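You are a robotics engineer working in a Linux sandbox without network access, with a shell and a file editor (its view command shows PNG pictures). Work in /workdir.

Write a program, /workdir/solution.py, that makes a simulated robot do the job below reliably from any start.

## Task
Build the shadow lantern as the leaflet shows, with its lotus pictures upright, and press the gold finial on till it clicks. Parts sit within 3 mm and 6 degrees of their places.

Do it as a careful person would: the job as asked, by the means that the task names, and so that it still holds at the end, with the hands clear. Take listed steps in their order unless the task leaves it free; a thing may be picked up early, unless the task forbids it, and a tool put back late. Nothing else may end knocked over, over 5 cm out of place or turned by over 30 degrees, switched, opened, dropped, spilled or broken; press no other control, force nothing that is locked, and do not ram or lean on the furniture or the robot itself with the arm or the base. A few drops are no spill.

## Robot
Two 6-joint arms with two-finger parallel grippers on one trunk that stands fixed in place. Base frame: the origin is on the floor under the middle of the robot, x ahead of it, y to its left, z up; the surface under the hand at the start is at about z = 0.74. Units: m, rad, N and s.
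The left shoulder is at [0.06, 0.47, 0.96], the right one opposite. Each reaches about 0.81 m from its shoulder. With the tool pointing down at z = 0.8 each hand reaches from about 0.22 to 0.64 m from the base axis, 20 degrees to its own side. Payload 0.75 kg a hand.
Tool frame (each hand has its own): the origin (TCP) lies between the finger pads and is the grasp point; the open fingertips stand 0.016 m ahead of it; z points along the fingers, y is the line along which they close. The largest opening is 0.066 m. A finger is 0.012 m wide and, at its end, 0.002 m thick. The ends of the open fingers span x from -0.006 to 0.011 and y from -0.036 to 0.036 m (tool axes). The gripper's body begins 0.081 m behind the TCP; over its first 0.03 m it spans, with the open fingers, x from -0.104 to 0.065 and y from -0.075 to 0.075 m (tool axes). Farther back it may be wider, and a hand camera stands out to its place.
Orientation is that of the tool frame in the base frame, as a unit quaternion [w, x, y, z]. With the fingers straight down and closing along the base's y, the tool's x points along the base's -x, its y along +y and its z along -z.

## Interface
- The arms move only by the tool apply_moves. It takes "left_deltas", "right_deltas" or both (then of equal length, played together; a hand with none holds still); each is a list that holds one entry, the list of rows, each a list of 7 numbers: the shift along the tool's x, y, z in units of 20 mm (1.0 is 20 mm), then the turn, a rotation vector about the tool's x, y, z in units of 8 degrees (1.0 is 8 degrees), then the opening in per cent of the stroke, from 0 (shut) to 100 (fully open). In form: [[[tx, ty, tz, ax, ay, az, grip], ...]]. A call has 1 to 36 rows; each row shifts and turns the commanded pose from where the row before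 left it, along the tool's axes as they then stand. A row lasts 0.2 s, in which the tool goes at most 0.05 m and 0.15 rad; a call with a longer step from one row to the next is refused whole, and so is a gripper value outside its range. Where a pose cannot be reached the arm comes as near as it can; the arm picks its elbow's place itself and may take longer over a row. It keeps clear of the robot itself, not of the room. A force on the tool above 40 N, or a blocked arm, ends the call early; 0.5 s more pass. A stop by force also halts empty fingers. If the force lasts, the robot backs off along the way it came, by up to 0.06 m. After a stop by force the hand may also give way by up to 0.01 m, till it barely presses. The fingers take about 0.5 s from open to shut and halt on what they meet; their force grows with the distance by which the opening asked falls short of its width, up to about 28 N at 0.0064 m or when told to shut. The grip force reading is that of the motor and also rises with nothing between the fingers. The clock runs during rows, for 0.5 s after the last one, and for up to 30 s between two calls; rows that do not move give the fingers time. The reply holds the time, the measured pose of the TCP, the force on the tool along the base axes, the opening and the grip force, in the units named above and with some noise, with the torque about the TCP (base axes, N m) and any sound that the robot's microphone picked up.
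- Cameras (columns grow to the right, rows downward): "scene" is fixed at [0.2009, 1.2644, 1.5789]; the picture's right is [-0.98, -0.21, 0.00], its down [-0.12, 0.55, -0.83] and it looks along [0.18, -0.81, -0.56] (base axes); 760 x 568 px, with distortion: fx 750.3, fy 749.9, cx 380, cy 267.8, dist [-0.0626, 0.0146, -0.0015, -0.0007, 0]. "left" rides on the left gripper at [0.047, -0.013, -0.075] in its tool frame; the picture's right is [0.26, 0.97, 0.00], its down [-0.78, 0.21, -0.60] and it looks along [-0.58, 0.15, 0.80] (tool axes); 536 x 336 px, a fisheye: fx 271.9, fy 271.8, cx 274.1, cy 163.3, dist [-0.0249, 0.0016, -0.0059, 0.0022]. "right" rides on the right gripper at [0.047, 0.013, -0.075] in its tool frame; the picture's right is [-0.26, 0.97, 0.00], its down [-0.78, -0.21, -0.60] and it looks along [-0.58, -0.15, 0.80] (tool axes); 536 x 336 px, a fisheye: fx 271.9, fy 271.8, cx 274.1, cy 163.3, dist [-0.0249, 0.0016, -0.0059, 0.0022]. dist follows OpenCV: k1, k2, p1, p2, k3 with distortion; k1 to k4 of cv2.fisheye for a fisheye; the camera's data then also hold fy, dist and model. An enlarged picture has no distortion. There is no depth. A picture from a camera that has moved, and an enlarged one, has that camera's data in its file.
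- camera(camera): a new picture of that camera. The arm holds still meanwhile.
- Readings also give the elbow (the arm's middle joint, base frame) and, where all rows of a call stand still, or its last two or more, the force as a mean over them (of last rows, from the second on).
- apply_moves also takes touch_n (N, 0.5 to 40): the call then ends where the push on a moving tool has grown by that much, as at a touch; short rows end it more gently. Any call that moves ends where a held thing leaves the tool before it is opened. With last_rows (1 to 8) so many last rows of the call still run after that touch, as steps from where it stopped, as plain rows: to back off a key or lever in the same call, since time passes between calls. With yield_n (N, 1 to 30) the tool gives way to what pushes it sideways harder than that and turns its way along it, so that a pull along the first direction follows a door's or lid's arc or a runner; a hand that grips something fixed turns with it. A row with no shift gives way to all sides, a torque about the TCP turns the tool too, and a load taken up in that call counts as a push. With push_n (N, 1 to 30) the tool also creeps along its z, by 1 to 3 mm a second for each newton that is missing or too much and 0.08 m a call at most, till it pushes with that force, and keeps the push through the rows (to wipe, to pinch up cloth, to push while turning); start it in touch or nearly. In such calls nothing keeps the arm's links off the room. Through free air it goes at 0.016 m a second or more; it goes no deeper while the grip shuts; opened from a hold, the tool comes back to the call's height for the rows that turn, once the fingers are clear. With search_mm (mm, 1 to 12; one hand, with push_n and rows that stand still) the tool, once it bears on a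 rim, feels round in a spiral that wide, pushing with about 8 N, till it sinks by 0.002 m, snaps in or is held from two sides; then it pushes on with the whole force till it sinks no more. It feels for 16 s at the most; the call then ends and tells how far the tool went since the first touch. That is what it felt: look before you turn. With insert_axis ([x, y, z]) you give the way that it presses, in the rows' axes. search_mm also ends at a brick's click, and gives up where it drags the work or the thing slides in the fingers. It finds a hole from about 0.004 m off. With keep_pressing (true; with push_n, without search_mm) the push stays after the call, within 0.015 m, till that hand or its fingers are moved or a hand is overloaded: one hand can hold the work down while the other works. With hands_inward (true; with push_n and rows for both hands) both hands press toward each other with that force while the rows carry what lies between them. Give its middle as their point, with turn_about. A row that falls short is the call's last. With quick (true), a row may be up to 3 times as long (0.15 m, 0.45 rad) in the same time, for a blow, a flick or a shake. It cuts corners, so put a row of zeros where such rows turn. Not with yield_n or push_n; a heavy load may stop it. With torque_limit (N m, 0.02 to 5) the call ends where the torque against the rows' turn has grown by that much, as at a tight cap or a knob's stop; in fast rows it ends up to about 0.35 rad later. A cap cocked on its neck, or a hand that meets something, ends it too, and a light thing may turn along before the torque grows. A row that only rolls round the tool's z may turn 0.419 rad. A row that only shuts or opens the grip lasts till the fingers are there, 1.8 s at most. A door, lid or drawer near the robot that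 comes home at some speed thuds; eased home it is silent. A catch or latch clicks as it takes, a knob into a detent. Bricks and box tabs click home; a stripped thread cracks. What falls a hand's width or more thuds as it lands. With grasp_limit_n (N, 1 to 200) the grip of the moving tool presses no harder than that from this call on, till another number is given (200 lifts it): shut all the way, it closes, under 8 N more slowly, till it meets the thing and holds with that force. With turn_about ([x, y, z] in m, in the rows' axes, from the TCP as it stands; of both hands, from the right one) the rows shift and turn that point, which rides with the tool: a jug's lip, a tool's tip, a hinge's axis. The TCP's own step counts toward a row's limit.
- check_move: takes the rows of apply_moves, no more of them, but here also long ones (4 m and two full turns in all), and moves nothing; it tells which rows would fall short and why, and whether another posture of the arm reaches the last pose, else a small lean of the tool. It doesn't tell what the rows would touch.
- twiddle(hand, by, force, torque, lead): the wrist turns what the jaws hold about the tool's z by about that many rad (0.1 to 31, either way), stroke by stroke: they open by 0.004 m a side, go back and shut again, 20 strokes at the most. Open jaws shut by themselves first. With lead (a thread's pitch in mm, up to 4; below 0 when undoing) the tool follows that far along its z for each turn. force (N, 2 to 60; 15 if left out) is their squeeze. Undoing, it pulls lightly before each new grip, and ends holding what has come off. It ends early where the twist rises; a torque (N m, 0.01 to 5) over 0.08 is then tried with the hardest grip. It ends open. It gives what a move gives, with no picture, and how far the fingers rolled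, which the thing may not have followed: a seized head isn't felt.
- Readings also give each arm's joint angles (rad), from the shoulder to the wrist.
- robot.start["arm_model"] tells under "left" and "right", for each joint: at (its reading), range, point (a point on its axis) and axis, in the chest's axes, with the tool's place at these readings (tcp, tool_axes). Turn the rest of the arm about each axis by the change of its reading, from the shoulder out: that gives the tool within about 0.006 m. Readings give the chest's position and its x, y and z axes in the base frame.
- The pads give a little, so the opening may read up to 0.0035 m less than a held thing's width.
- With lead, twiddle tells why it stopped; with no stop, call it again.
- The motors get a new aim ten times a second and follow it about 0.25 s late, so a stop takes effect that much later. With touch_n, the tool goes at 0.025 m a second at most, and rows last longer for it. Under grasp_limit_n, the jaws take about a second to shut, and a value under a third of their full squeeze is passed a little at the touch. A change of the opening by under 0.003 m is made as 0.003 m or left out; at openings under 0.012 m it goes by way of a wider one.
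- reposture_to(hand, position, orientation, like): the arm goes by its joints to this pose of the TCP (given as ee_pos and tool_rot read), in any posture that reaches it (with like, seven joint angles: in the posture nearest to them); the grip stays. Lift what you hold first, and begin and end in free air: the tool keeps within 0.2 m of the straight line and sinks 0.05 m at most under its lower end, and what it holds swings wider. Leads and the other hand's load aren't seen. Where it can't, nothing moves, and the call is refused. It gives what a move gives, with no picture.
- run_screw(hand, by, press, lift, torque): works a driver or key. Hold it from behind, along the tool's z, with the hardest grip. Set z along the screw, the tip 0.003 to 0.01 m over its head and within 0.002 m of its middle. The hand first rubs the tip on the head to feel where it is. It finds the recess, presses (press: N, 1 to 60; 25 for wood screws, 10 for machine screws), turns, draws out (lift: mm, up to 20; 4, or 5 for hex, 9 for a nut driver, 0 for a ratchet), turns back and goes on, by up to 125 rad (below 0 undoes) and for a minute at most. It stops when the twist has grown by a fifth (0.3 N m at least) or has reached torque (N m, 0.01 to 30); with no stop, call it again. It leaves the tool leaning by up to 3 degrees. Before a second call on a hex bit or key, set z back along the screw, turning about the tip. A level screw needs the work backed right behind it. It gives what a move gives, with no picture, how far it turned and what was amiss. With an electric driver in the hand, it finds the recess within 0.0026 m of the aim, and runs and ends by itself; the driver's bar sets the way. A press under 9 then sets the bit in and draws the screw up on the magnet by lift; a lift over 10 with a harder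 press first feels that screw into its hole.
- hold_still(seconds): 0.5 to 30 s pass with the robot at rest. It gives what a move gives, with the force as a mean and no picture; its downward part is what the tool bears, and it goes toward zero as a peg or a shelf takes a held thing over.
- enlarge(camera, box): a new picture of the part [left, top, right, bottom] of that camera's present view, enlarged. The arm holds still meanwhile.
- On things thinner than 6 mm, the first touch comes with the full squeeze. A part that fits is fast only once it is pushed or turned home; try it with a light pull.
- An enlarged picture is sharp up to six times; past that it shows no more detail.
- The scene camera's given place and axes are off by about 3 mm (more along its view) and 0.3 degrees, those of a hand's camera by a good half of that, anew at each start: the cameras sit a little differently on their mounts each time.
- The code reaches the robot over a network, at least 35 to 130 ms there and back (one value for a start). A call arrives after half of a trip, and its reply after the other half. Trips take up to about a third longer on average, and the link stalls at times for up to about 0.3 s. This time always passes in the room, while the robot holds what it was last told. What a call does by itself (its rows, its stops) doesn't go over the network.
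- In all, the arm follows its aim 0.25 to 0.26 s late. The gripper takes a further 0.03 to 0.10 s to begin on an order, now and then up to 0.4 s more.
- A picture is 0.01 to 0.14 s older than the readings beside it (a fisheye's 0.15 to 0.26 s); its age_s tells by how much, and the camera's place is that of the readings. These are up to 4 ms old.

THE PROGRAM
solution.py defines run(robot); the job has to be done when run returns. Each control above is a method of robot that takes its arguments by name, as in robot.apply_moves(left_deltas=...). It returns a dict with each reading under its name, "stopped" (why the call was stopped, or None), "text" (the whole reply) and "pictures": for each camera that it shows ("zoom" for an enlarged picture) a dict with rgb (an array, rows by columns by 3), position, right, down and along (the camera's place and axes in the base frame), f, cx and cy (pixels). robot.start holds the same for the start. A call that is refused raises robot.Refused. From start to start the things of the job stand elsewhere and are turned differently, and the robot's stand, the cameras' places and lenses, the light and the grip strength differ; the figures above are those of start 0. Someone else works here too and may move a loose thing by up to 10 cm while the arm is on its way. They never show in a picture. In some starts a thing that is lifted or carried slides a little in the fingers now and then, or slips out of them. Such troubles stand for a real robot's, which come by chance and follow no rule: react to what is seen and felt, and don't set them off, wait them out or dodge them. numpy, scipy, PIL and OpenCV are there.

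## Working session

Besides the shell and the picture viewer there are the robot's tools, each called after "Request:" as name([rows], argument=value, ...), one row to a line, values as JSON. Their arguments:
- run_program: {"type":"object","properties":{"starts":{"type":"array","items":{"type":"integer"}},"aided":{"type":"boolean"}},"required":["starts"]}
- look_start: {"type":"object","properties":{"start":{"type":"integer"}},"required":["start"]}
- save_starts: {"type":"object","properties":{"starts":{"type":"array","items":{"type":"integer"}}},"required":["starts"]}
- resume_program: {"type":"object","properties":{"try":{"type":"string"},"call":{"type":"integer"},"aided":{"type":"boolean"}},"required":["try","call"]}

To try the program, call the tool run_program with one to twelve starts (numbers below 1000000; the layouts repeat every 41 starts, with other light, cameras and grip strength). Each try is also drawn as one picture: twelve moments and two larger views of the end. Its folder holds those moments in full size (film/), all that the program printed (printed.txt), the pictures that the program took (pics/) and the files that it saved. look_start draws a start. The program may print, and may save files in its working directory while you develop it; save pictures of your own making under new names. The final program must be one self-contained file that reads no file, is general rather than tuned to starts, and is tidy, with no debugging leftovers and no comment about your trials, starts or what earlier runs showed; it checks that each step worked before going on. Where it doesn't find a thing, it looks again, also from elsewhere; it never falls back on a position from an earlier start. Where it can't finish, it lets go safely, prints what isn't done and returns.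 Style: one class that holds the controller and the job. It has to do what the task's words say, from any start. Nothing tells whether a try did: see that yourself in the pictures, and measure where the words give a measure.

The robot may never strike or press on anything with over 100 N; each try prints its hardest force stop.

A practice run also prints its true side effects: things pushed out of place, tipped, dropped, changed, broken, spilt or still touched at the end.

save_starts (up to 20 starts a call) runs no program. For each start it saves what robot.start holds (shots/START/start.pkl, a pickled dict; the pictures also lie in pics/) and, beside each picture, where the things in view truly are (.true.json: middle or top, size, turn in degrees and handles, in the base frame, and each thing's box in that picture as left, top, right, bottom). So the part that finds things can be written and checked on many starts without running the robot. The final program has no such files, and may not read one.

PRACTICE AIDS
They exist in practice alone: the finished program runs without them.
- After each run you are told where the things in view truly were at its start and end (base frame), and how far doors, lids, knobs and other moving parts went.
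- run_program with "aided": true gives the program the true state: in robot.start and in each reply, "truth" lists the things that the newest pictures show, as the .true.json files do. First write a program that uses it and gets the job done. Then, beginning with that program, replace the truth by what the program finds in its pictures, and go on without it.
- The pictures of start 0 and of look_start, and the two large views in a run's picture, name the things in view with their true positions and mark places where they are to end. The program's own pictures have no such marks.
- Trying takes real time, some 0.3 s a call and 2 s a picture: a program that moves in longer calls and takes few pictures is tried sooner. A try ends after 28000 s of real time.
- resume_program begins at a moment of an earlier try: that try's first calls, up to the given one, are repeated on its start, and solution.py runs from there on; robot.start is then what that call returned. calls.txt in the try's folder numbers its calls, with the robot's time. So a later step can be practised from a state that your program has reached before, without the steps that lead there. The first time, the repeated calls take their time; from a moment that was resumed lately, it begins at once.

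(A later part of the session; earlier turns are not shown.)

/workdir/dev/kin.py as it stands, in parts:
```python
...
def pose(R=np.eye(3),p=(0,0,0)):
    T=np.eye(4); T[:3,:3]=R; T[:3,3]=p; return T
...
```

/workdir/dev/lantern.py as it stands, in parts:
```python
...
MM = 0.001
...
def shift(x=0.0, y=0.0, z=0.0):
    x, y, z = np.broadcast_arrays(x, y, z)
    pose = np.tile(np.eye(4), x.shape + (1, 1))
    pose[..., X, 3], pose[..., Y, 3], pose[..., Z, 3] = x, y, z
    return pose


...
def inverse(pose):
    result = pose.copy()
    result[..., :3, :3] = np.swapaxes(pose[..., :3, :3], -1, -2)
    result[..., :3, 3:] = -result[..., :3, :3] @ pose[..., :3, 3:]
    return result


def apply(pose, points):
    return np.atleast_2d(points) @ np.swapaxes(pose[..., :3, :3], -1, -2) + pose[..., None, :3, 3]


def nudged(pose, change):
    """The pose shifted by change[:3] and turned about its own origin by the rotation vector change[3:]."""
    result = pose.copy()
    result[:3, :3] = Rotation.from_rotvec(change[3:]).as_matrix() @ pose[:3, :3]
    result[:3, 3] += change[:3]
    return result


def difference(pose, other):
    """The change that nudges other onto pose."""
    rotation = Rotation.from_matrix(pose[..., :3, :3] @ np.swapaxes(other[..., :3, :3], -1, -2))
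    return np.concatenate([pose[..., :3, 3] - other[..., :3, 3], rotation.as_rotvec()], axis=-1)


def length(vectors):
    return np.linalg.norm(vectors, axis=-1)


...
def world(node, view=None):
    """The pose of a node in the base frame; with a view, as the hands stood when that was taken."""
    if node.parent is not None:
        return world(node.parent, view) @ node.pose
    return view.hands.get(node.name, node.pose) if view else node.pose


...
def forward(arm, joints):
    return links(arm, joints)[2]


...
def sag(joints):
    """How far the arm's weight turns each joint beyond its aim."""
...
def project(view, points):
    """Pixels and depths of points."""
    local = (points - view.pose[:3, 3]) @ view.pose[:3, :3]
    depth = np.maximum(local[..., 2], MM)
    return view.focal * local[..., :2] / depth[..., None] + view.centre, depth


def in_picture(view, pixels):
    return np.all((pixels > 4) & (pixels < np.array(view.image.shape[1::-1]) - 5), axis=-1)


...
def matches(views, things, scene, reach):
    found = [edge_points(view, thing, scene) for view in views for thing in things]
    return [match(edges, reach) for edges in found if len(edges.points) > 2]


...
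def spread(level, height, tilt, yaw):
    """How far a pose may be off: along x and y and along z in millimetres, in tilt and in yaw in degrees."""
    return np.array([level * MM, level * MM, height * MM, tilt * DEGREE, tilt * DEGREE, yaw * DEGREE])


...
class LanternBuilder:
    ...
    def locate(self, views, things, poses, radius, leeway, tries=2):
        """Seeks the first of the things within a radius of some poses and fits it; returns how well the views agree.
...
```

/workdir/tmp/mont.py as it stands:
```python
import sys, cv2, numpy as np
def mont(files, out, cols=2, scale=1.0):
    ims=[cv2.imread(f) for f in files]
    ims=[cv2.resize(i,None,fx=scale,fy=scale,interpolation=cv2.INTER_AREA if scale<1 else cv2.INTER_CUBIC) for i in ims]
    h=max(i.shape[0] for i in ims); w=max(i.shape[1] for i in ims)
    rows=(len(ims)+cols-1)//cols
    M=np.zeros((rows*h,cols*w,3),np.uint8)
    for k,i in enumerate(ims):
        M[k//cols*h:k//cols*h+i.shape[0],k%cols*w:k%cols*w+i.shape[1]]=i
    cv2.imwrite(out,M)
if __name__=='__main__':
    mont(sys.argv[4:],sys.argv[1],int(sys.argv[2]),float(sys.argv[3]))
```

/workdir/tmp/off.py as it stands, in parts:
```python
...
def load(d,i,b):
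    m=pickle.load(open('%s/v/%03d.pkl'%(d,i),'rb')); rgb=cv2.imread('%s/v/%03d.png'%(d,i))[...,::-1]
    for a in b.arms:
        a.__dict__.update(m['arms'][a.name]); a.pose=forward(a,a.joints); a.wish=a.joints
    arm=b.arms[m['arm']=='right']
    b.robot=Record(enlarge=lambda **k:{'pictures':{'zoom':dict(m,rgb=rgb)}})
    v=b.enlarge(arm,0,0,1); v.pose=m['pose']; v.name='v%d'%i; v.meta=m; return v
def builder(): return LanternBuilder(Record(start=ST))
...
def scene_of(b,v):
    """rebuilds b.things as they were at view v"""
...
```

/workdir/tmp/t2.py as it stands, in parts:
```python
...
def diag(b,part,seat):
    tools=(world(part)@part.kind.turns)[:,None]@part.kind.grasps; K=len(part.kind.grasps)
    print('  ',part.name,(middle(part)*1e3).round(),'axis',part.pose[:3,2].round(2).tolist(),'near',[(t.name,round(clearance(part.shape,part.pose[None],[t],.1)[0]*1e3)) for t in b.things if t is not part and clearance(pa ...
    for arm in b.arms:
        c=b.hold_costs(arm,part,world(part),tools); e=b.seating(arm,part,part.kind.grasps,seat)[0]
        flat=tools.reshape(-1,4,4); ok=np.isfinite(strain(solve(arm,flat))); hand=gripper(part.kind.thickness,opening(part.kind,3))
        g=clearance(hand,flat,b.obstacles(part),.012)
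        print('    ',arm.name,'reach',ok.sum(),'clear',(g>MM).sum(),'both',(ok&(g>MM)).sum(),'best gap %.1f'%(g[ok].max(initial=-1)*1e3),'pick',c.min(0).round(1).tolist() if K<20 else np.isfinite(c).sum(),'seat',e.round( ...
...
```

View /workdir/tmp/m.png

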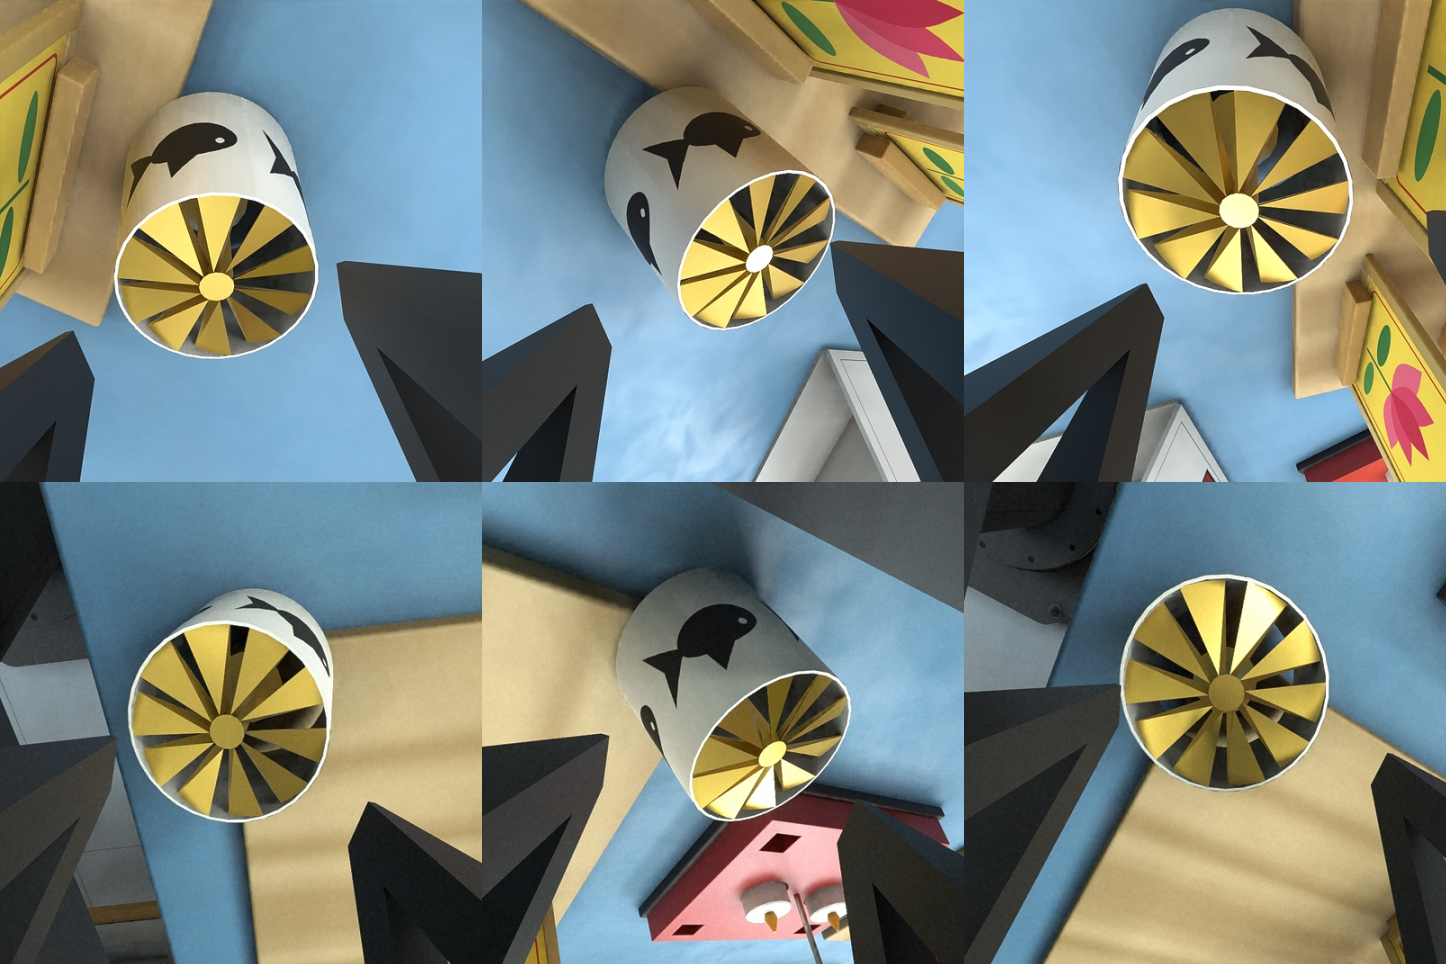

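```bash
cd /workdir && cat > tmp/w.sh <<'EOF'
#!/bin/sh
# w.sh RUN_startS FROM TO [all] : window of a log
if [ -z "$4" ]; then F="follow|enlarge|vantage|route|adjust"; else F="zzzz"; fi
awk -v a=$2 -v b=$3 '{n=substr($2,2)+0} n>=a && n<=b' /workdir/runs/$1/log.txt | grep -v -E "$F" | cut -c7-200
EOF
chmod +x tmp/w.sh; tmp/w.sh 032_start2 560 590; echo; tmp/w.sh 032_start4 625 680
```

```text
#565   lower left T[464.8  97.6 909.5] -> True  
#567    locate [v171,v172] list5 -> 0.694  
#567    locate [v171,v172] [panel 1] -> 0.675  
#567     agree panel 1 0.65 ['v171', 'v172']
#567     agree base 0.64 ['v171', 'v172']
#567   sight_load left panel -> True inhand [128.    0.4  23.8] ax[-55.4   0.9] rel [-23.1  -0.3  16.3] ax[12.   0.8] base [447.3  45.  740. ]  yaw -94.00 mine-true [ -4.5  -2.9 -10.6] tilt 4 cp
#573    locate [v173,v174,v175] list5 -> 0.454  cpu 0.6
#573    locate [v173,v174,v175] [panel 1] -> 0.663  
#573     agree panel 1 0.68 ['v173', 'v174', 'v175']
#573     agree base 0.55 ['v173', 'v174', 'v175']
#573   sight_load left panel -> True inhand [116.7   0.7  41.7] ax[-49.5  -0.4] rel [ 21.    1.8 159.7] ax[-15.5  -1.2] base [445.   44.1 740. ]  yaw -94.82 mine-true [ 1.7 -4.9 -7.1] tilt 16 cp
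#580    locate [v176,v177,v178] list5 -> 0.468  cpu 0.6
#580    locate [v176,v177,v178] [panel 1] -> 0.889  
#580     agree panel 1 0.69 ['v176', 'v177', 'v178']
#580     agree base 0.46 ['v176', 'v177', 'v178']
#580   sight_load left panel -> True inhand [110.8  -0.1  37.8] ax[-49.5  -0.1] rel [  1.2   0.7 156.3] ax[0.3 0.3] base [445.2  44.3 740. ]  yaw -94.24 mine-true [-0.  -4.9 -0.3] tilt 0 cpu 1.7
#586    locate [v179,v180,v181] list5 -> 0.35  cpu 0.6
#586    locate [v179,v180,v181] [panel 1] -> 0.893  
#586     agree panel 1 0.87 ['v179', 'v180', 'v181']
#586     agree base 0.36 ['v179', 'v180', 'v181']
#586   sight_load left panel -> False inhand [110.8  -0.1  37.8] ax[-49.5  -0.1] rel [ -0.4  -0.7 149.7] ax[0.1 0. ] base [445.2  44.3 740. ]  yaw -94.24 mine-true [ 0.  -5.5  0.1] tilt 0 cpu 1.
#586  ! place RuntimeError the panel 1 was not seen clearly
#586  PRINT Trying again, since the panel 1 was not seen clearly.
#586  > recover

#626   locate [v177,v178] [panel 2] -> 0.976  
#626  check_seat panel 2 panel -> True TRUEREL[ -1.2 -55.6  87. ] mine-true [ 0.1 -5.4 -0.6] tilt 0 
#626 CHECKPOINT 
#626 install -> None  cpu 5.2
#626 > install roof
#631   locate [v179,v180] [roof 1] -> 0.762  
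#631  examine roof 1 list5 -> True [321.3 273.6 749.3] ax[ 0.1 -0.1] mine-true [ 0.3 -2.4 -0.2] tilt 0 cpu 0.6
#631  > pick roof 1 roof
#631   plan roof 1 roof -> rec cost 0.5 left roof tool z [0.46, -0.19, -0.87] 
#635    locate [v181] [roof 1] -> 0  
#635   still_there left roof 1 -> False  
#635  ! pick RuntimeError the roof 1 has been moved
#635  PRINT Trying again, since the roof 1 has been moved.
#635  > recover
#643    locate [v182,v183] list12 -> 0.769  cpu 2.4
#643    locate [v182,v183] list12 -> 0.766  cpu 0.9
#643   relocate base -> None [465.7  10.8 740. ] ax[0. 0.] yaw -97.3 cpu 3.5
#647   locate [v184,v185] [roof 1] -> 0.124  
#647  examine roof 1 list5 -> False [321.3 273.7 749.3] ax[ 0.1 -0.1] mine-true [-12.7  24.6  -0.2] tilt 0 cpu 0.6
#647  > search roof 1
#657    locate [v189,v190] [roof 1] -> 0.995  cpu 0.6
#657   examine roof 1 list15 -> True [334.4 246.3 749.7] ax[-0.  -0.2] mine-true [ 0.4 -2.8  0.2] tilt 0 cpu 0.8
#657  > pick roof 1 roof
#657   plan roof 1 roof -> rec cost 0.5 left roof tool z [0.46, -0.19, -0.87] 
#660    locate [v191] [roof 1] -> 1  
#660   still_there left roof 1 -> True  
#667   settle left T[340.5 241.7 795.3] -> None miss [-0.8  0.2 -0.6] 
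#669   grip left roof 1 -> None w 23.1 [-18.    0.1  41.3] ax[28.8  0.1] 
#671  plan roof 1 roof -> rec cost 0.5 left roof tool z [0.46, -0.19, -0.86] 
#671  > place left rec
#678    locate [v192,v193,v194] list5 -> 0.395  cpu 0.8
#678    locate [v192,v193,v194] [roof 1] -> 0.74  cpu 0.5
#678     agree roof 1 0.63 ['v192', 'v193', 'v194']
#678     agree base 0.37 ['v192', 'v193', 'v194']
#678   sight_load left roof -> False inhand [-18.    0.1  41.3] ax[28.8  0.1] rel [ 3.5 -2.8 25.1] ax[0.2 0.4] base [465.7  10.8 740. ]  yaw -97.27 mine-true [-1.3 -3.4  0.1] tilt 0 cpu 4.5
#678  ! place RuntimeError the roof 1 was not seen clearly
#678  PRINT Trying again, since the roof 1 was not seen clearly.
#678  > recover
```

```bash
cd /workdir && tmp/w.sh 032_start5 185 255 | grep -v -E "agree|locate"; echo;  tmp/w.sh 032_start5 545 700 | grep -v -E "locate"
```

```text
#188  examine tea light 2 list5 -> True [218.3  56.6 738.8] ax[0.2 0.2] mine-true [10.4 -1.3 -1.7] tilt 0 cpu 0.7
#188  > pick tea light 2 tea light
#188   plan tea light 2 tea light -> rec cost 1.3 left tea light tool z [-0.06, -0.25, -0.97] 
#192   still_there left tea light 2 -> True  
#195   settle left T[222.7  54.4 772.9] -> None miss [-0.8 -0.6 -0.3] 
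#197   grip left tea light 2 -> None w 28.6 [-4.   0.7 33.4] ax[14.9  0. ] 
#199  plan tea light 2 tea light -> rec cost 1.2 left tea light tool z [0.01, -0.26, -0.97] 
#199  > place left rec
#206   sight_load left tea light -> True inhand [-4.2  0.  33.2] ax[15.9 -0.3] rel [-2.1  1.6 35.6] ax[1.2 0.2] base [394.8 116.1 740. ]  yaw -73.78 mine-true [10.4 -3.   0.6] tilt 1 cpu 2.0
#210   settle left T[386.9 147.2 805.6] -> None miss [ 0.2 -0.6  0.9] 
#213   lower left T[386.9 147.2 791.6] -> True  
#215   sight_load left tea light -> True inhand [-7.6  0.7 34.4] ax[20.6  0.3] rel [-3.2 -0.9  6.8] ax[ 4.8 -1.7] base [395.3 116.4 740. ]  yaw -73.71 mine-true [ 9.8 -2.  -1.3] tilt 1 cpu 0.7
#221   sight_load left tea light -> True inhand [-4.1  0.  33. ] ax[15.9 -0.3] rel [ 2.7  0.5 40. ] ax[-4.8  1.6] base [394.8 115.9 740. ]  yaw -73.82 mine-true [10.6 -3.5  0.9] tilt 6 cpu 1.8
#227   sight_load left tea light -> True inhand [-4.2  0.1 33.4] ax[16.  -0.3] rel [ 1.1 -0.  36.6] ax[-0.   0.1] base [394.7 116.  740. ]  yaw -73.91 mine-true [10.5 -3.2  0.6] tilt 1 cpu 1.7
#229   settle left T[387.  147.2 805.7] -> None miss [ 0.2 -0.1 -0.5] 
#231   lower left T[387.  147.2 791.7] -> True  
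#233   sight_load left tea light -> True inhand [-13.5   0.7  32.7] ax[30.8 -0.2] rel [-9.2  1.2 10.2] ax[15.7 -4.3] base [395.2 116.  740. ]  yaw -73.83 mine-true [ 9.4 -0.6 -2.8] tilt 1 cpu 0.
#239   sight_load left tea light -> True inhand [-3.7  0.2 33.1] ax[15.3 -0.4] rel [ 7.3 -0.8 41.9] ax[-16.    4.8] base [394.9 115.5 740. ]  yaw -73.46 mine-true [10.5 -3.   0.9] tilt 17 cpu 2.
#245   sight_load left tea light -> True inhand [-4.2  0.  33.4] ax[16.  -0.3] rel [ 0.9  0.2 36.9] ax[ 0.7 -0.3] base [394.9 115.5 740. ]  yaw -73.75 mine-true [ 9.7 -2.7 -0.1] tilt 0 cpu 2.4
#247   settle left T[387.2 146.7 805.7] -> None miss [0.1 0.2 0.3] 
#249   lower left T[387.2 146.7 791.7] -> True  
#251   sight_load left tea light -> True inhand [-7.8  0.7 34.4] ax[20.9  0.3] rel [-3.9 -1.  10. ] ax[ 5.2 -1.9] base [394.8 115.6 740. ]  yaw -73.73 mine-true [ 9.  -2.3 -2.1] tilt 1 cpu 0.6
#251  ! place RuntimeError the tea light 2 does not go into its place
#251  PRINT Trying again, since the tea light 2 does not go into its place.
#251  > recover

#547     agree panel 3 0.58 ['v184', 'v185', 'v186']
#547     agree base 0.51 ['v184', 'v185', 'v186']
#547   sight_load right panel -> True inhand [115.8   1.3  36.1] ax[-49.5  -0.7] rel [ -0.6  -3.2 155.9] ax[-0.  -0.3] base [395.5 116.3 740. ]  yaw -73.16 mine-true [ 5.9 -1.9 -0.6] tilt 1 cpu 
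#549   settle right T[ 437.2   71.6 1025.5] -> None miss [-0.6 -0.3 -0.4] 
#554   lower right T[437.2  71.6 992.5] -> True  
#556     agree panel 3 0.71 ['v187', 'v188']
#556     agree base 0.80 ['v187', 'v188']
#556   sight_load right panel -> True inhand [112.3   1.5  41.7] ax[-49.5  -0.7] rel [  7.6   2.2 108.2] ax[-0.1 -0.2] base [396.1 114.7 740. ]  yaw -72.77 mine-true [13.  -0.8 -0.3] tilt 1 cpu 
#562     agree panel 3 0.56 ['v189', 'v190', 'v191']
#562     agree base 0.78 ['v189', 'v190', 'v191']
#562   sight_load right panel -> True inhand [113.5   1.   41. ] ax[-49.8  -1. ] rel [ -2.   -1.3 154.5] ax[ 0.3 -0.3] base [394.8 115.5 740. ]  yaw -73.41 mine-true [12.4 -0.3 -1.1] tilt 1 cpu 
#564   settle right T[ 429.8   69.7 1026.2] -> None miss [ 0.3 -0.3 -1.4] 
#570   lower right T[429.8  69.7 993.2] -> True  
#572     agree panel 3 0.92 ['v192', 'v193']
#572     agree base 0.68 ['v192', 'v193']
#572   sight_load right panel -> True inhand [117.5   2.   31.9] ax[-50.5  -1.7] rel [-10.7   0.8 106.6] ax[ 1.7 -0.8] base [395.5 115.2 740. ]  yaw -73.46 mine-true [ 4.6 -3.2  0. ] tilt 1 cpu 
#579     agree panel 3 0.67 ['v194', 'v195', 'v196']
#579     agree base 0.46 ['v194', 'v195', 'v196']
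#579   sight_load right panel -> True inhand [116.6   2.2  30.4] ax[-50.6  -1.6] rel [ -2.3  -2.  154.8] ax[-0.   0.1] base [394.6 115.7 740. ]  yaw -73.48 mine-true [ 2.6 -2.6  1.2] tilt 2 cpu 
#582   settle right T[ 436.5   72.9 1024.5] -> None miss [-0.1  0.5  0.3] 
#586    wiggle right -> None push 0.4 
#594    wiggle right -> None push 2.7 
#597    wiggle right -> None push 4.7 
#601    wiggle right -> None push 5.4 
#601   lower right T[436.5  72.9 991.5] -> False  
#603     agree panel 3 0.73 ['v197', 'v198']
#603     agree base 0.60 ['v197', 'v198']
#603   sight_load right panel -> True inhand [110.7   1.4  39.2] ax[-49.4  -0.6] rel [  9.8   1.2 136.1] ax[-3.1  0.8] base [397.2 115.6 740. ]  yaw -73.76 mine-true [10.4 -0.4  2.5] tilt 3 cpu 
#610     agree panel 3 0.70 ['v199', 'v200', 'v201']
#610     agree base 0.68 ['v199', 'v200', 'v201']
#610   sight_load right panel -> True inhand [110.    1.7  38.2] ax[-49.5  -0.9] rel [ -2.6  -0.2 146.3] ax[ 1.  -0.2] base [395.3 115.5 740. ]  yaw -73.22 mine-true [ 9.7 -0.1  3.8] tilt 1 cpu 
#615   settle right T[ 432.3   69.6 1021.7] -> None miss [ 0.4 -0.3 -1.9] 
#623    wiggle right -> None push 3.1 
#625    wiggle right -> None push 4.4 
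#627   lower right T[432.3  69.6 988.7] -> True  
#629     agree panel 3 0.71 ['v202', 'v203']
#629     agree base 0.64 ['v202', 'v203']
#629   sight_load right panel -> True inhand [118.3   0.9  18.2] ax[-53.9  -0.3] rel [-15.4  -7.9 110.9] ax[9.7 0.7] base [395.8 116.1 740. ]  yaw -73.50 mine-true [ 8.3 -1.  -1.5] tilt 10 cpu 0
#629  ! place RuntimeError the panel 3 does not go into its place
#629  PRINT Trying again, since the panel 3 does not go into its place.
#629  > recover
#638  plan panel 3 panel -> rec cost 2.4 right panel tool z [0.91, 0.24, -0.34] 
#638  > place right rec
#647     agree panel 3 0.60 ['v206', 'v207', 'v208']
#647     agree base 0.83 ['v206', 'v207', 'v208']
#647   sight_load right panel -> True inhand [117.1  -0.6  21. ] ax[-53.4  -0.5] rel [ -1.6  -4.3 150.4] ax[-1.3  0.1] base [393.2 113.8 740. ]  yaw -74.67 mine-true [ 9.  -3.1 -0.2] tilt 1 cpu 
#649   settle right T[ 429.5   68.5 1024. ] -> None miss [-0.9 -0.2 -0.5] 
#655   lower right T[429.5  68.5 991. ] -> True  
#657     agree panel 3 0.55 ['v209', 'v210']
#657     agree base 0.77 ['v209', 'v210']
#657   sight_load right panel -> True inhand [118.5   0.5  26.6] ax[-53.3  -0.9] rel [  4.2   0.5 101.8] ax[-0.1 -0.3] base [393.6 114.  740. ]  yaw -74.72 mine-true [13.1 -1.9 -2.7] tilt 0 cpu 
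#665     agree panel 3 0.42 ['v211', 'v212', 'v213']
#665   sight_load right panel -> False inhand [118.5   0.5  26.6] ax[-53.3  -0.9] rel [ -3.    0.8 156.3] ax[-0.4 -0. ] base [393.6 114.  740. ]  yaw -74.72 mine-true [12.6 -1.3 -3.3] tilt 0 cpu
#665  ! place RuntimeError the panel 3 was not seen clearly
#665  PRINT Trying again, since the panel 3 was not seen clearly.
#665  > recover
#674  plan panel 3 panel -> rec cost 1.8 right panel tool z [0.9, 0.22, -0.37] 
#674  > place right rec
#682     agree panel 3 0.46 ['v216', 'v217', 'v218']
#682     agree base 0.76 ['v216', 'v217', 'v218']
#682   sight_load right panel -> True inhand [115.4   0.   31.6] ax[-51.4  -0.6] rel [  2.8  -1.7 151.8] ax[-4.5  0.7] base [393.5 113.8 740. ]  yaw -74.72 mine-true [ 9.6 -2.7  0.1] tilt 4 cpu 
#689     agree panel 3 0.43 ['v219', 'v220', 'v221']
#689   sight_load right panel -> False inhand [115.4   0.   31.6] ax[-51.4  -0.6] rel [  0.3  -0.2 153.9] ax[ 0.1 -0.1] base [393.5 113.8 740. ]  yaw -74.72 mine-true [ 9.5 -2.4  0.3] tilt 0 cpu
#689  ! place RuntimeError the panel 3 was not seen clearly
#689  PRINT Trying again, since the panel 3 was not seen clearly.
#689  > recover
#698  plan panel 3 panel -> rec cost 1.6 right panel tool z [0.86, 0.25, -0.44] 
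#698  > place right rec
```

```bash
cd /workdir && ls runs/032_start5/o | grep -E "v(186|188|191|196|213|221)_"; python3 tmp/mont.py tmp/m.png 1 1 runs/032_start5/o/v186_panel3_sight_load.jpg runs/032_start5/o/v196_panel3_sight_load.jpg runs/032_start5/o/v221_panel3_sight_load.jpg
```

```text
v186_base_<genexpr>.jpg
v186_base_locate.jpg
v186_panel3_<genexpr>.jpg
v186_panel3_locate.jpg
v188_base_<genexpr>.jpg
v188_base_locate.jpg
v188_panel3_<genexpr>.jpg
v188_panel3_locate.jpg
v191_base_<genexpr>.jpg
v191_base_locate.jpg
v191_panel3_<genexpr>.jpg
v191_panel3_locate.jpg
v196_base_<genexpr>.jpg
v196_base_locate.jpg
v196_panel3_<genexpr>.jpg
v196_panel3_locate.jpg
v213_base_locate.jpg
v213_panel3_<genexpr>.jpg
v213_panel3_locate.jpg
v221_base_locate.jpg
v221_panel3_<genexpr>.jpg
v221_panel3_locate.jpg[ WARN:0@0.008] global loadsave.cpp:275 findDecoder imread_('runs/032_start5/o/v186_panel3_sight_load.jpg'): can't open/read file: check file path/integrity
[ WARN:0@0.008] global loadsave.cpp:275 findDecoder imread_('runs/032_start5/o/v196_panel3_sight_load.jpg'): can't open/read file: check file path/integrity
[ WARN:0@0.008] global loadsave.cpp:275 findDecoder imread_('runs/032_start5/o/v221_panel3_sight_load.jpg'): can't open/read file: check file path/integrity
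Traceback (most recent call last):
  File "/workdir/tmp/mont.py", line 12, in <module>
    mont(sys.argv[4:],sys.argv[1],int(sys.argv[2]),float(sys.argv[3]))
    ~~~~^^^^^^^^^^^^^^^^^^^^^^^^^^^^^^^^^^^^^^^^^^^^^^^^^^^^^^^^^^^^^^
  File "/workdir/tmp/mont.py", line 4, in mont
    ims=[cv2.resize(i,None,fx=scale,fy=scale,interpolation=cv2.INTER_AREA if scale<1 else cv2.INTER_CUBIC) for i in ims]
         ~~~~~~~~~~^^^^^^^^^^^^^^^^^^^^^^^^^^^^^^^^^^^^^^^^^^^^^^^^^^^^^^^^^^^^^^^^^^^^^^^^^^^^^^^^^^^^^^^
cv2.error: OpenCV(4.12.0) /io/opencv/modules/imgproc/src/resize.cpp:4208: error: (-215:Assertion failed) !ssize.empty() in function 'resize'
```

View /workdir/tmp/m.png

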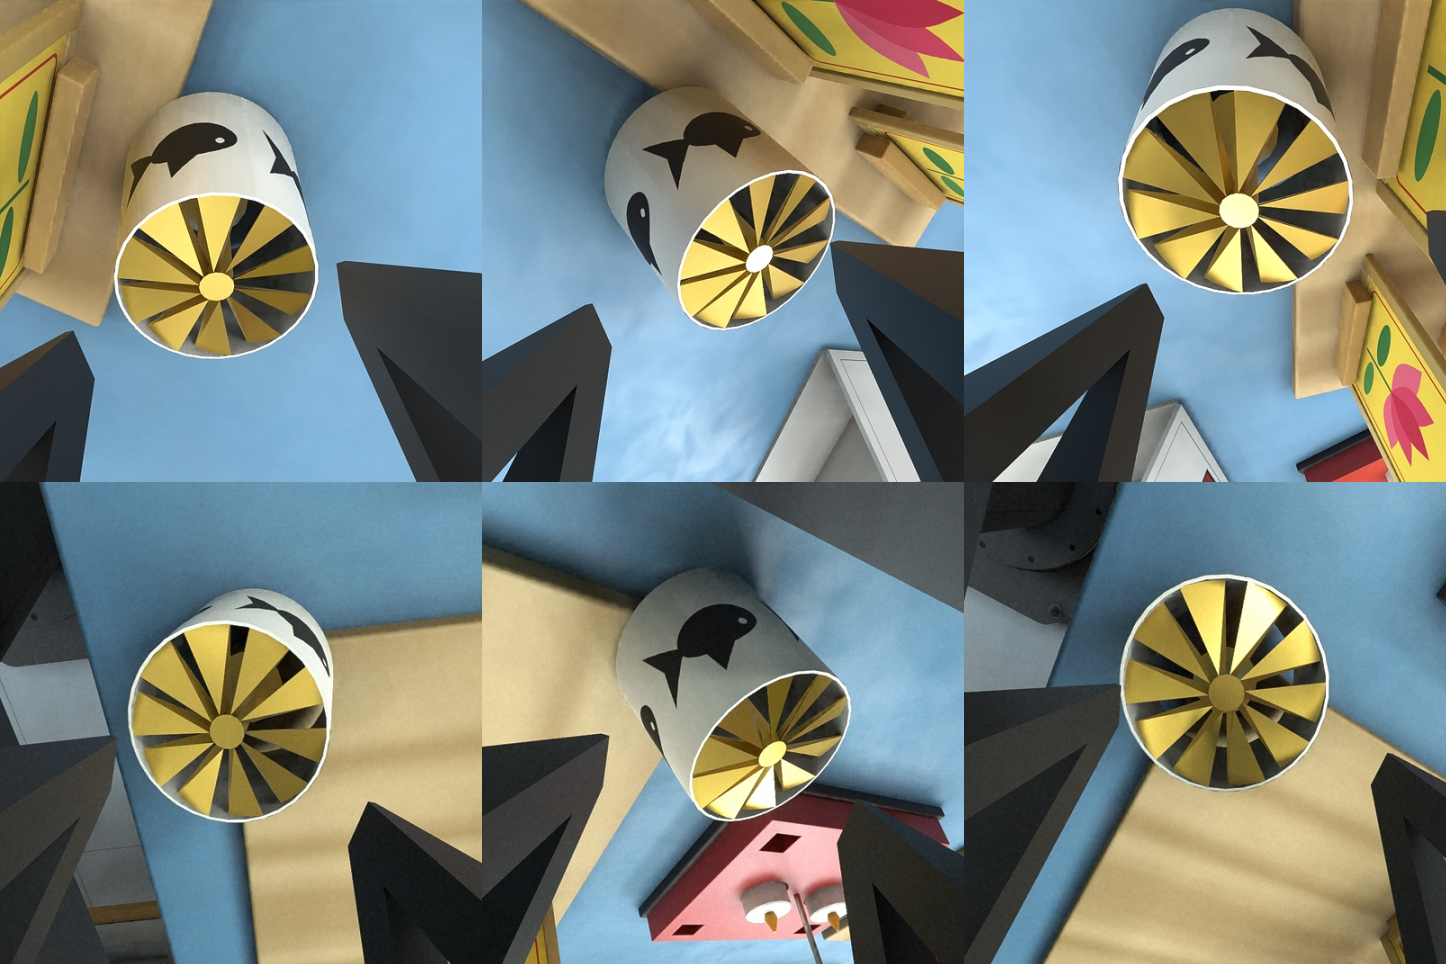

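```bash
cd /workdir && python3 tmp/mont.py tmp/m.png 1 1 "runs/032_start5/o/v186_panel3_<genexpr>.jpg" "runs/032_start5/o/v196_panel3_<genexpr>.jpg" "runs/032_start5/o/v221_panel3_<genexpr>.jpg"
```

```text
(no output)
```

View /workdir/tmp/m.png

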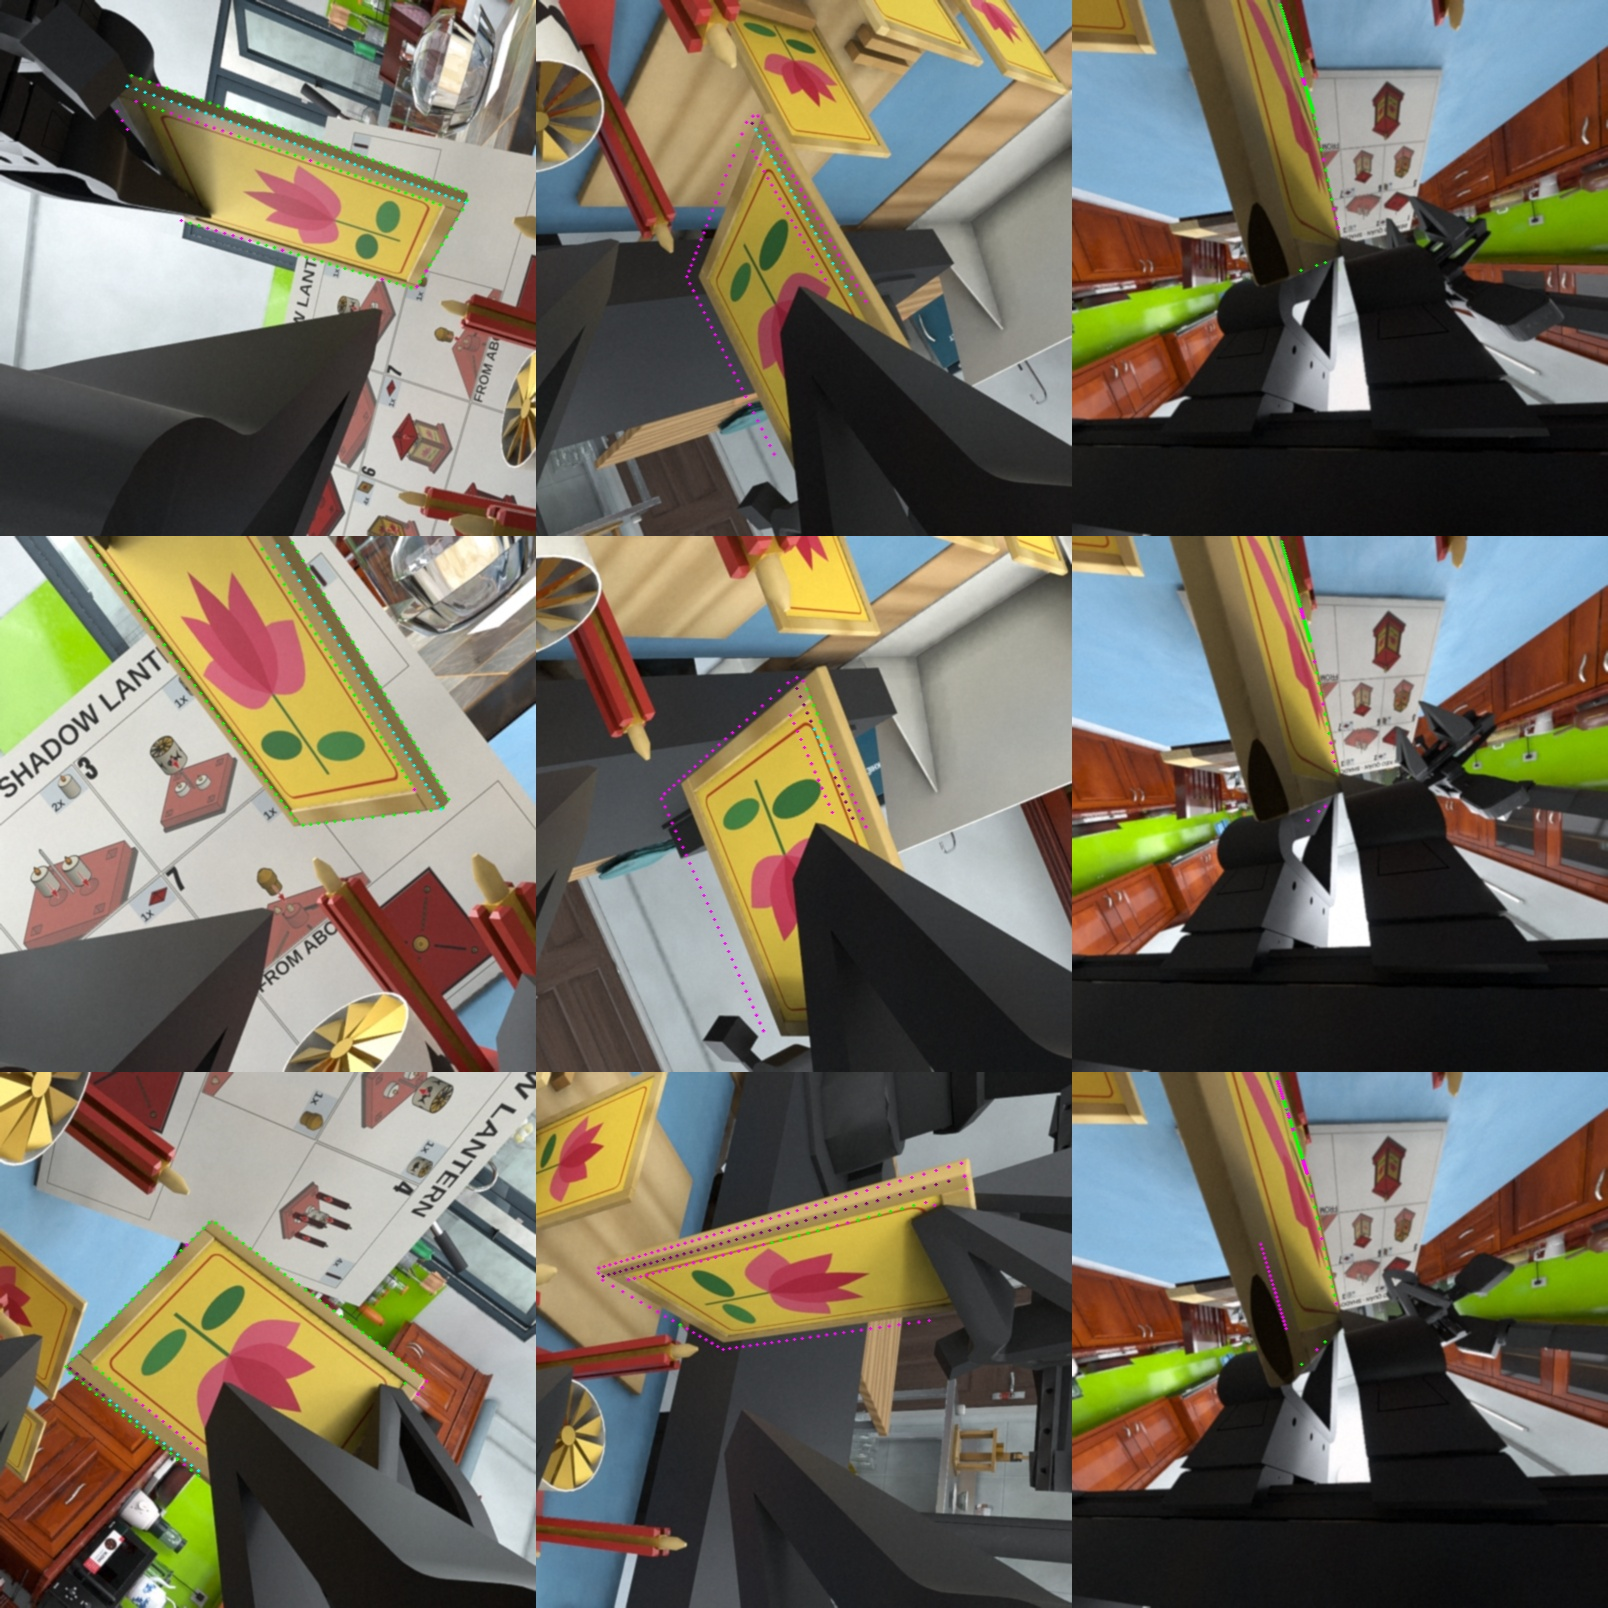

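```bash
cd /workdir && cat tmp/off.py; grep adjust runs/032_start5/log.txt | tail -1 | cut -c1-330;  grep adjust runs/032_start2/log.txt | tail -1 | cut -c1-330
```

```text
import sys,glob,pickle,time; sys.path.insert(0,'/workdir/dev')
from lantern import *
import lantern as L
np.set_printoptions(precision=1,suppress=True,linewidth=220)
ST=pickle.load(open('/workdir/shots/0/start.pkl','rb'))
def load(d,i,b):
    m=pickle.load(open('%s/v/%03d.pkl'%(d,i),'rb')); rgb=cv2.imread('%s/v/%03d.png'%(d,i))[...,::-1]
    for a in b.arms:
        a.__dict__.update(m['arms'][a.name]); a.pose=forward(a,a.joints); a.wish=a.joints
    arm=b.arms[m['arm']=='right']
    b.robot=Record(enlarge=lambda **k:{'pictures':{'zoom':dict(m,rgb=rgb)}})
    v=b.enlarge(arm,0,0,1); v.pose=m['pose']; v.name='v%d'%i; v.meta=m; return v
def builder(): return LanternBuilder(Record(start=ST))
def truth(d):
    t=pickle.load(open(d+'/sight.pkl','rb')); b=[x for x in t[3] if x['name']=='lantern base'][0]
    Bt=shift(*b['centre'][:2],TABLE)@turn(Z,np.radians(b['yaw'])); M=t[2]@inverse(Bt)
    if M[0,0]<0: M=t[2]@turn(Z,np.pi)@inverse(Bt)
    out=[dict(x,at=apply(M,np.array(x['centre']))[0]) for x in t[3]]
    return t[2],out
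def overlay(v,things,scene,reach=MM,scale=1):
    im=cv2.resize(v.image[...,::-1].copy(),None,fx=scale,fy=scale,interpolation=cv2.INTER_CUBIC)
    for e in matches([v],things,scene,reach):
        ok=(e.weights>.3)&(np.abs(e.offsets)<np.maximum(1,.4*MM*e.scale))
        for p,o,t in zip(e.pixels,ok,e.telling): cv2.circle(im,tuple(np.round(((p+.5)*scale-.5)*8).astype(int).tolist()),8,((0,255,0) if o else (255,0,255)) if t else ((255,255,0) if o else (128,0,128)),-1,cv2.LINE_AA,3)
    return im
def grid(ims,cols,out='/workdir/tmp/m.png',size=None):
    if size: ims=[cv2.resize(i,(size,size),interpolation=cv2.INTER_AREA) for i in ims]
    ims=ims+[ims[0]*0]*(-len(ims)%cols); cv2.imwrite(out,np.vstack([np.hstack(ims[i:i+cols]) for i in range(0,len(ims),cols)]))

SHAPES={'base':BASE,'leaflet':LEAFLET,'post board':BOARD,'panel board':BOARD,'post rack':POST_RACK,'panel rack':PANEL_RACK}
def scene_of(b,v):
    """rebuilds b.things as they were at view v"""
    P={p.name:p for p in b.parts}; P['base']=b.base; b.things=[]
    for n,T,par in v.meta['things']:
        t=P.get(n) or body(n,SHAPES[n]); t.pose=T; t.parent=None; b.things.append(t)
    P.update({t.name:t for t in b.things}); P.update({a.name:a for a in b.arms})
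    for n,T,par in v.meta['things']:
        if par: attach(P[n],P[par])
    return P
def true_of(v,part):
    ts=[t for t in v.meta['truth'] or [] if part.name[:-2] in t['name'] and 'board' not in t['name']]
    return min(ts,key=lambda t:length(t['centre']-middle(part))) if ts else None
   81 #37    adjust dict -> True base [395.3 116.  740. ] yaw -73.8 [  7.2  -3.1  -1.3 -42.1 -57.7   2.4] [ 1.1  0.3  2.8 -2.2 -2.9 -0.1] [-31.2 -12.4   6.9  61.3 -15.5  16.3] [-2.3  0.7 -0.5  1.5  1.2 -0.1] cpu 0.5
   82 #36    adjust dict -> True base [446.7  46.4 740. ] yaw -93.2 [-11.4   0.7   0.8   2.4 -20.4 -57.3] [-1.2  0.2 -2.2  0.5 -2.2 -0.3] [  8.3  14.2 -15.1 -54.1  36.4 -10. ] [-0.9  0.1  0.7  4.1 -3.3 -0.1] cpu 0.5
```

```bash
cd /workdir/tmp && cat > c1.py <<'EOF'
from off import *
def model_res(values,S,mounts,b,start,extra=False):
    res=[]
    for k,arm in enumerate(b.arms):
        own=values[12*k:12*k+12]
        for j,seen in S[arm.name]:
            q=j+own[:6]
            if extra: q=q+sag(j)*values[30+6*k:36+6*k]
            res.append(difference(forward(arm,q)@nudged(mounts[k],own[6:])@seen,nudged(start,values[24:30]))/spread(.4,.4,.12,.12))
    return np.concatenate(res)
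for d in sorted(glob.glob('/workdir/runs/032_*')):
    S,mounts,B,tr=pickle.load(open(d+'/sight.pkl','rb')); b=builder()
    t=[x for x in tr if x['name']=='lantern base'][0]
    for extra in False,True:
        pri=np.concatenate([np.full(6,.04),spread(2,2,.2,.2)]*2+[spread(200,.01,.001,30)]+[np.full(12,1.)]*extra)
        f=lambda v:np.concatenate([v/pri,model_res(v,S,mounts,b,B,extra)])
        r=least_squares(f,np.zeros(len(pri)),x_scale=pri); res=r.fun[len(pri):].reshape(-1,6)*spread(.4,.4,.12,.12)*1e3
        C=np.linalg.inv(r.jac.T@r.jac)
        print(d[-8:],'rms',np.sqrt((res**2).mean(0)).round(2).tolist(),'cost %.0f'%(2*r.cost),'base-true',((B[:2,3]+r.x[24:26])-t['centre'][:2])*1e3,'sd',np.sqrt(np.diag(C))[24:26]*1e3, (r.x[30:].round(1).tolist() if extra else ''))
    # predicted error at later views
        out=[]
        for fpk in sorted(glob.glob(d+'/v/*.pkl'))[60:]:
            m=pickle.load(open(fpk,'rb')); k=int(m['arm']=='right'); arm=b.arms[k]; j=m['arms'][arm.name]['joints']-m['arms'][arm.name]['offsets']
            P=B@shift(z=.15)
            if length(m['pose'][:3,3]-P[:3,3])>.35: continue
            def g(v):
                own=v[12*k:12*k+12]; q=j+own[:6]+(sag(j)*v[30+6*k:36+6*k] if extra else 0)
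                return inverse(forward(arm,q)@nudged(mounts[k],own[6:]))@nudged(B,v[24:30])@shift(z=.15)
            g0=g(r.x); J=np.array([(g(r.x+1e-3*pri*e)-g0)[:3,3]/1e-3/pri[i] for i,e in enumerate(np.eye(len(pri)))]).T
            out.append(np.sqrt(np.trace(J@C@J.T))*1e3)
        if out: print('    predicted sd at views: median %.1f max %.1f'%(np.median(out),max(out)))
EOF
python3 c1.py
```

```text
_start11 rms [0.41, 0.25, 0.22, 1.89, 1.8, 1.1] cost 57 base-true [2.4 0.2] sd [0.5 0.4] 
    predicted sd at views: median 0.7 max 1.0
_start11 rms [0.36, 0.23, 0.26, 1.68, 1.83, 0.91] cost 52 base-true [ 1.6 -0.2] sd [0.7 0.7] [-0.0, 0.0, -0.5, 0.2, 0.3, 0.0, 0.0, 0.1, 0.3, 0.2, 0.1, 0.0]
    predicted sd at views: median 0.9 max 2.6
2_start2 rms [0.26, 0.34, 0.29, 2.06, 1.43, 1.28] cost 62 base-true [-0.3 -4.6] sd [0.5 0.4] 
    predicted sd at views: median 0.7 max 1.0
2_start2 rms [0.23, 0.34, 0.27, 1.79, 1.32, 1.22] cost 57 base-true [ 0.6 -5.4] sd [0.7 0.7] [0.0, -0.1, -0.2, -0.4, 0.3, -0.0, 0.0, -0.0, -0.6, 0.1, 0.5, 0.0]
    predicted sd at views: median 0.9 max 2.0
2_start3 rms [0.28, 0.23, 0.25, 1.33, 1.71, 1.2] cost 45 base-true [3.1 4.8] sd [0.5 0.4] 
    predicted sd at views: median 0.7 max 1.1
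2_start3 rms [0.29, 0.19, 0.25, 1.18, 1.62, 1.2] cost 42 base-true [2.9 4.9] sd [0.6 0.6] [0.0, 0.0, 0.0, 0.1, -0.3, 0.0, 0.0, -0.1, 0.5, 0.1, -0.7, 0.0]
    predicted sd at views: median 0.9 max 2.0
2_start4 rms [0.22, 0.24, 0.25, 1.57, 1.73, 0.78] cost 43 base-true [ 0.  -3.9] sd [0.5 0.4] 
    predicted sd at views: median 0.7 max 1.3
2_start4 rms [0.21, 0.21, 0.23, 1.46, 1.58, 0.86] cost 39 base-true [-0.1 -3.8] sd [0.7 0.7] [-0.0, 0.1, 0.2, -0.3, -0.5, -0.0, -0.0, 0.0, 0.1, -0.1, -0.0, 0.0]
    predicted sd at views: median 0.9 max 2.7
2_start5 rms [0.34, 0.49, 0.46, 4.08, 3.59, 2.49] cost 187 base-true [10.  -3.1] sd [0.5 0.5] 
    predicted sd at views: median 0.7 max 1.1
2_start5 rms [0.33, 0.49, 0.4, 3.69, 3.53, 2.22] cost 169 base-true [ 8.9 -3.3] sd [0.7 0.6] [-0.0, 0.1, 1.1, 0.4, 0.4, -0.0, -0.0, 0.5, -0.6, 0.4, 0.3, 0.0]
    predicted sd at views: median 0.9 max 2.4
2_start6 rms [0.28, 0.41, 0.32, 1.95, 2.46, 0.97] cost 79 base-true [ 7.1 -0.5] sd [0.4 0.5] 
    predicted sd at views: median 0.6 max 1.1
2_start6 rms [0.27, 0.34, 0.3, 2.09, 1.4, 0.79] cost 60 base-true [7.2 0.3] sd [0.6 0.6] [-0.0, -0.0, 0.4, 0.4, -0.4, -0.0, -0.0, 0.1, 0.0, -0.6, 0.8, 0.0]
    predicted sd at views: median 0.7 max 2.0
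2_start9 rms [0.16, 0.31, 0.22, 2.2, 1.36, 1.63] cost 55 base-true [ 2.3 -9.3] sd [0.5 0.6] 
    predicted sd at views: median 0.7 max 1.0
2_start9 rms [0.12, 0.27, 0.2, 1.99, 1.35, 1.33] cost 46 base-true [ 1.9 -9.5] sd [0.7 0.7] [-0.0, 0.0, 0.2, 0.4, 0.8, -0.0, -0.0, 0.2, 0.3, 0.4, 0.7, 0.0]
    predicted sd at views: median 0.9 max 2.2
```

```bash
cd /workdir/tmp && cat > c2.py <<'EOF'
from off import *
# registers every view that shows the base; saves (arm, raw joints, seen pose, information, true base)
def info(v,things,scene):
    N=np.zeros((6,6)); n=0; c=world(things[0])[:3,3]
    for e in matches([v],things,scene,.8*MM):
        px,dep=project(v,e.points); out=(e.normals*(px-v.centre)).sum(1)
        sl=np.column_stack([v.focal*e.normals,-out])/dep[:,None]@v.pose[:3,:3].T
        J=np.hstack([sl,np.cross(e.points-c,sl)]); w=.1*e.weights/(.6+e.offsets**2/.6)**2
        N+=J.T@(J*w[:,None]); n+=(e.weights>.3).sum()
    return N,n
for d in sorted(glob.glob('/workdir/runs/'+sys.argv[1])):
    b=builder(); out=[]
    for f in sorted(glob.glob(d+'/v/*.pkl')):
        i=int(f[-7:-4]); v=load(d,i,b); P=scene_of(b,v)
        if b.base not in b.things or i<4: continue
        px,dep=project(v,apply(b.base.pose,np.array([[.07,.07,.02],[-.07,.07,.02],[.07,-.07,.02],[-.07,-.07,.02]])))
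        if in_picture(v,px).sum()<2 or dep.mean()>.5: continue
        things=[b.base]; T0=b.base.pose
        s=b.locate([v],things,[T0],.008,spread(10,10,2,2),1)
        N,n=info(v,things,b.things)
        t=[x for x in v.meta['truth'] if x['name']=='lantern base']
        arm=v.meta['arms'][v.meta['arm']]
        if s>.6 and n>60: out.append(dict(i=i,arm=v.meta['arm'],q=arm['joints']-arm['offsets'],seen=inverse(v.pose)@b.base.pose,N=N,R=b.base.pose,true=(t[0]['centre'][:2],t[0]['yaw']) if t else None,s=s,miss=difference(b.base.pose,T0),width=arm['width'],load=any(p==v.meta['arm'] for _,_,p in v.meta['things'])))
    pickle.dump(out,open('sg_%s.pkl'%d.split('/')[-1],'wb')); print(d,len(out),sum(o['arm']=='left' for o in out), sorted(set((*o['true'][0],o['true'][1]) for o in out if o['true'])))
EOF
(python3 c2.py '032_start[259]' & python3 c2.py '032_start[46]*'; python3 c2.py 032_start11; wait) 2>&1 | cut -c1-330
```

```text
/workdir/runs/032_start4 60 23 [(0.465, 0.014, -97.0), (0.465, 0.015, -97.0), (0.466, 0.014, -97.0), (0.466, 0.015, -97.0)]
/workdir/runs/032_start6 57 36 [(0.396, 0.174, -91.0), (0.397, 0.174, -91.0)]
/workdir/runs/032_start11 58 13 [(0.436, 0.0, -93.0), (0.437, -0.001, -93.0)]
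/workdir/runs/032_start2 55 21 [(0.447, 0.05, -93.0), (0.447, 0.051, -93.0)]
/workdir/runs/032_start5 85 41 [(0.383, 0.116, -74.0), (0.384, 0.118, -73.0), (0.385, 0.118, -73.0), (0.385, 0.119, -73.0)]
/workdir/runs/032_start9 59 26 [(0.511, 0.103, -90.0), (0.511, 0.105, -90.0), (0.512, 0.103, -90.0), (0.512, 0.105, -90.0)]
```

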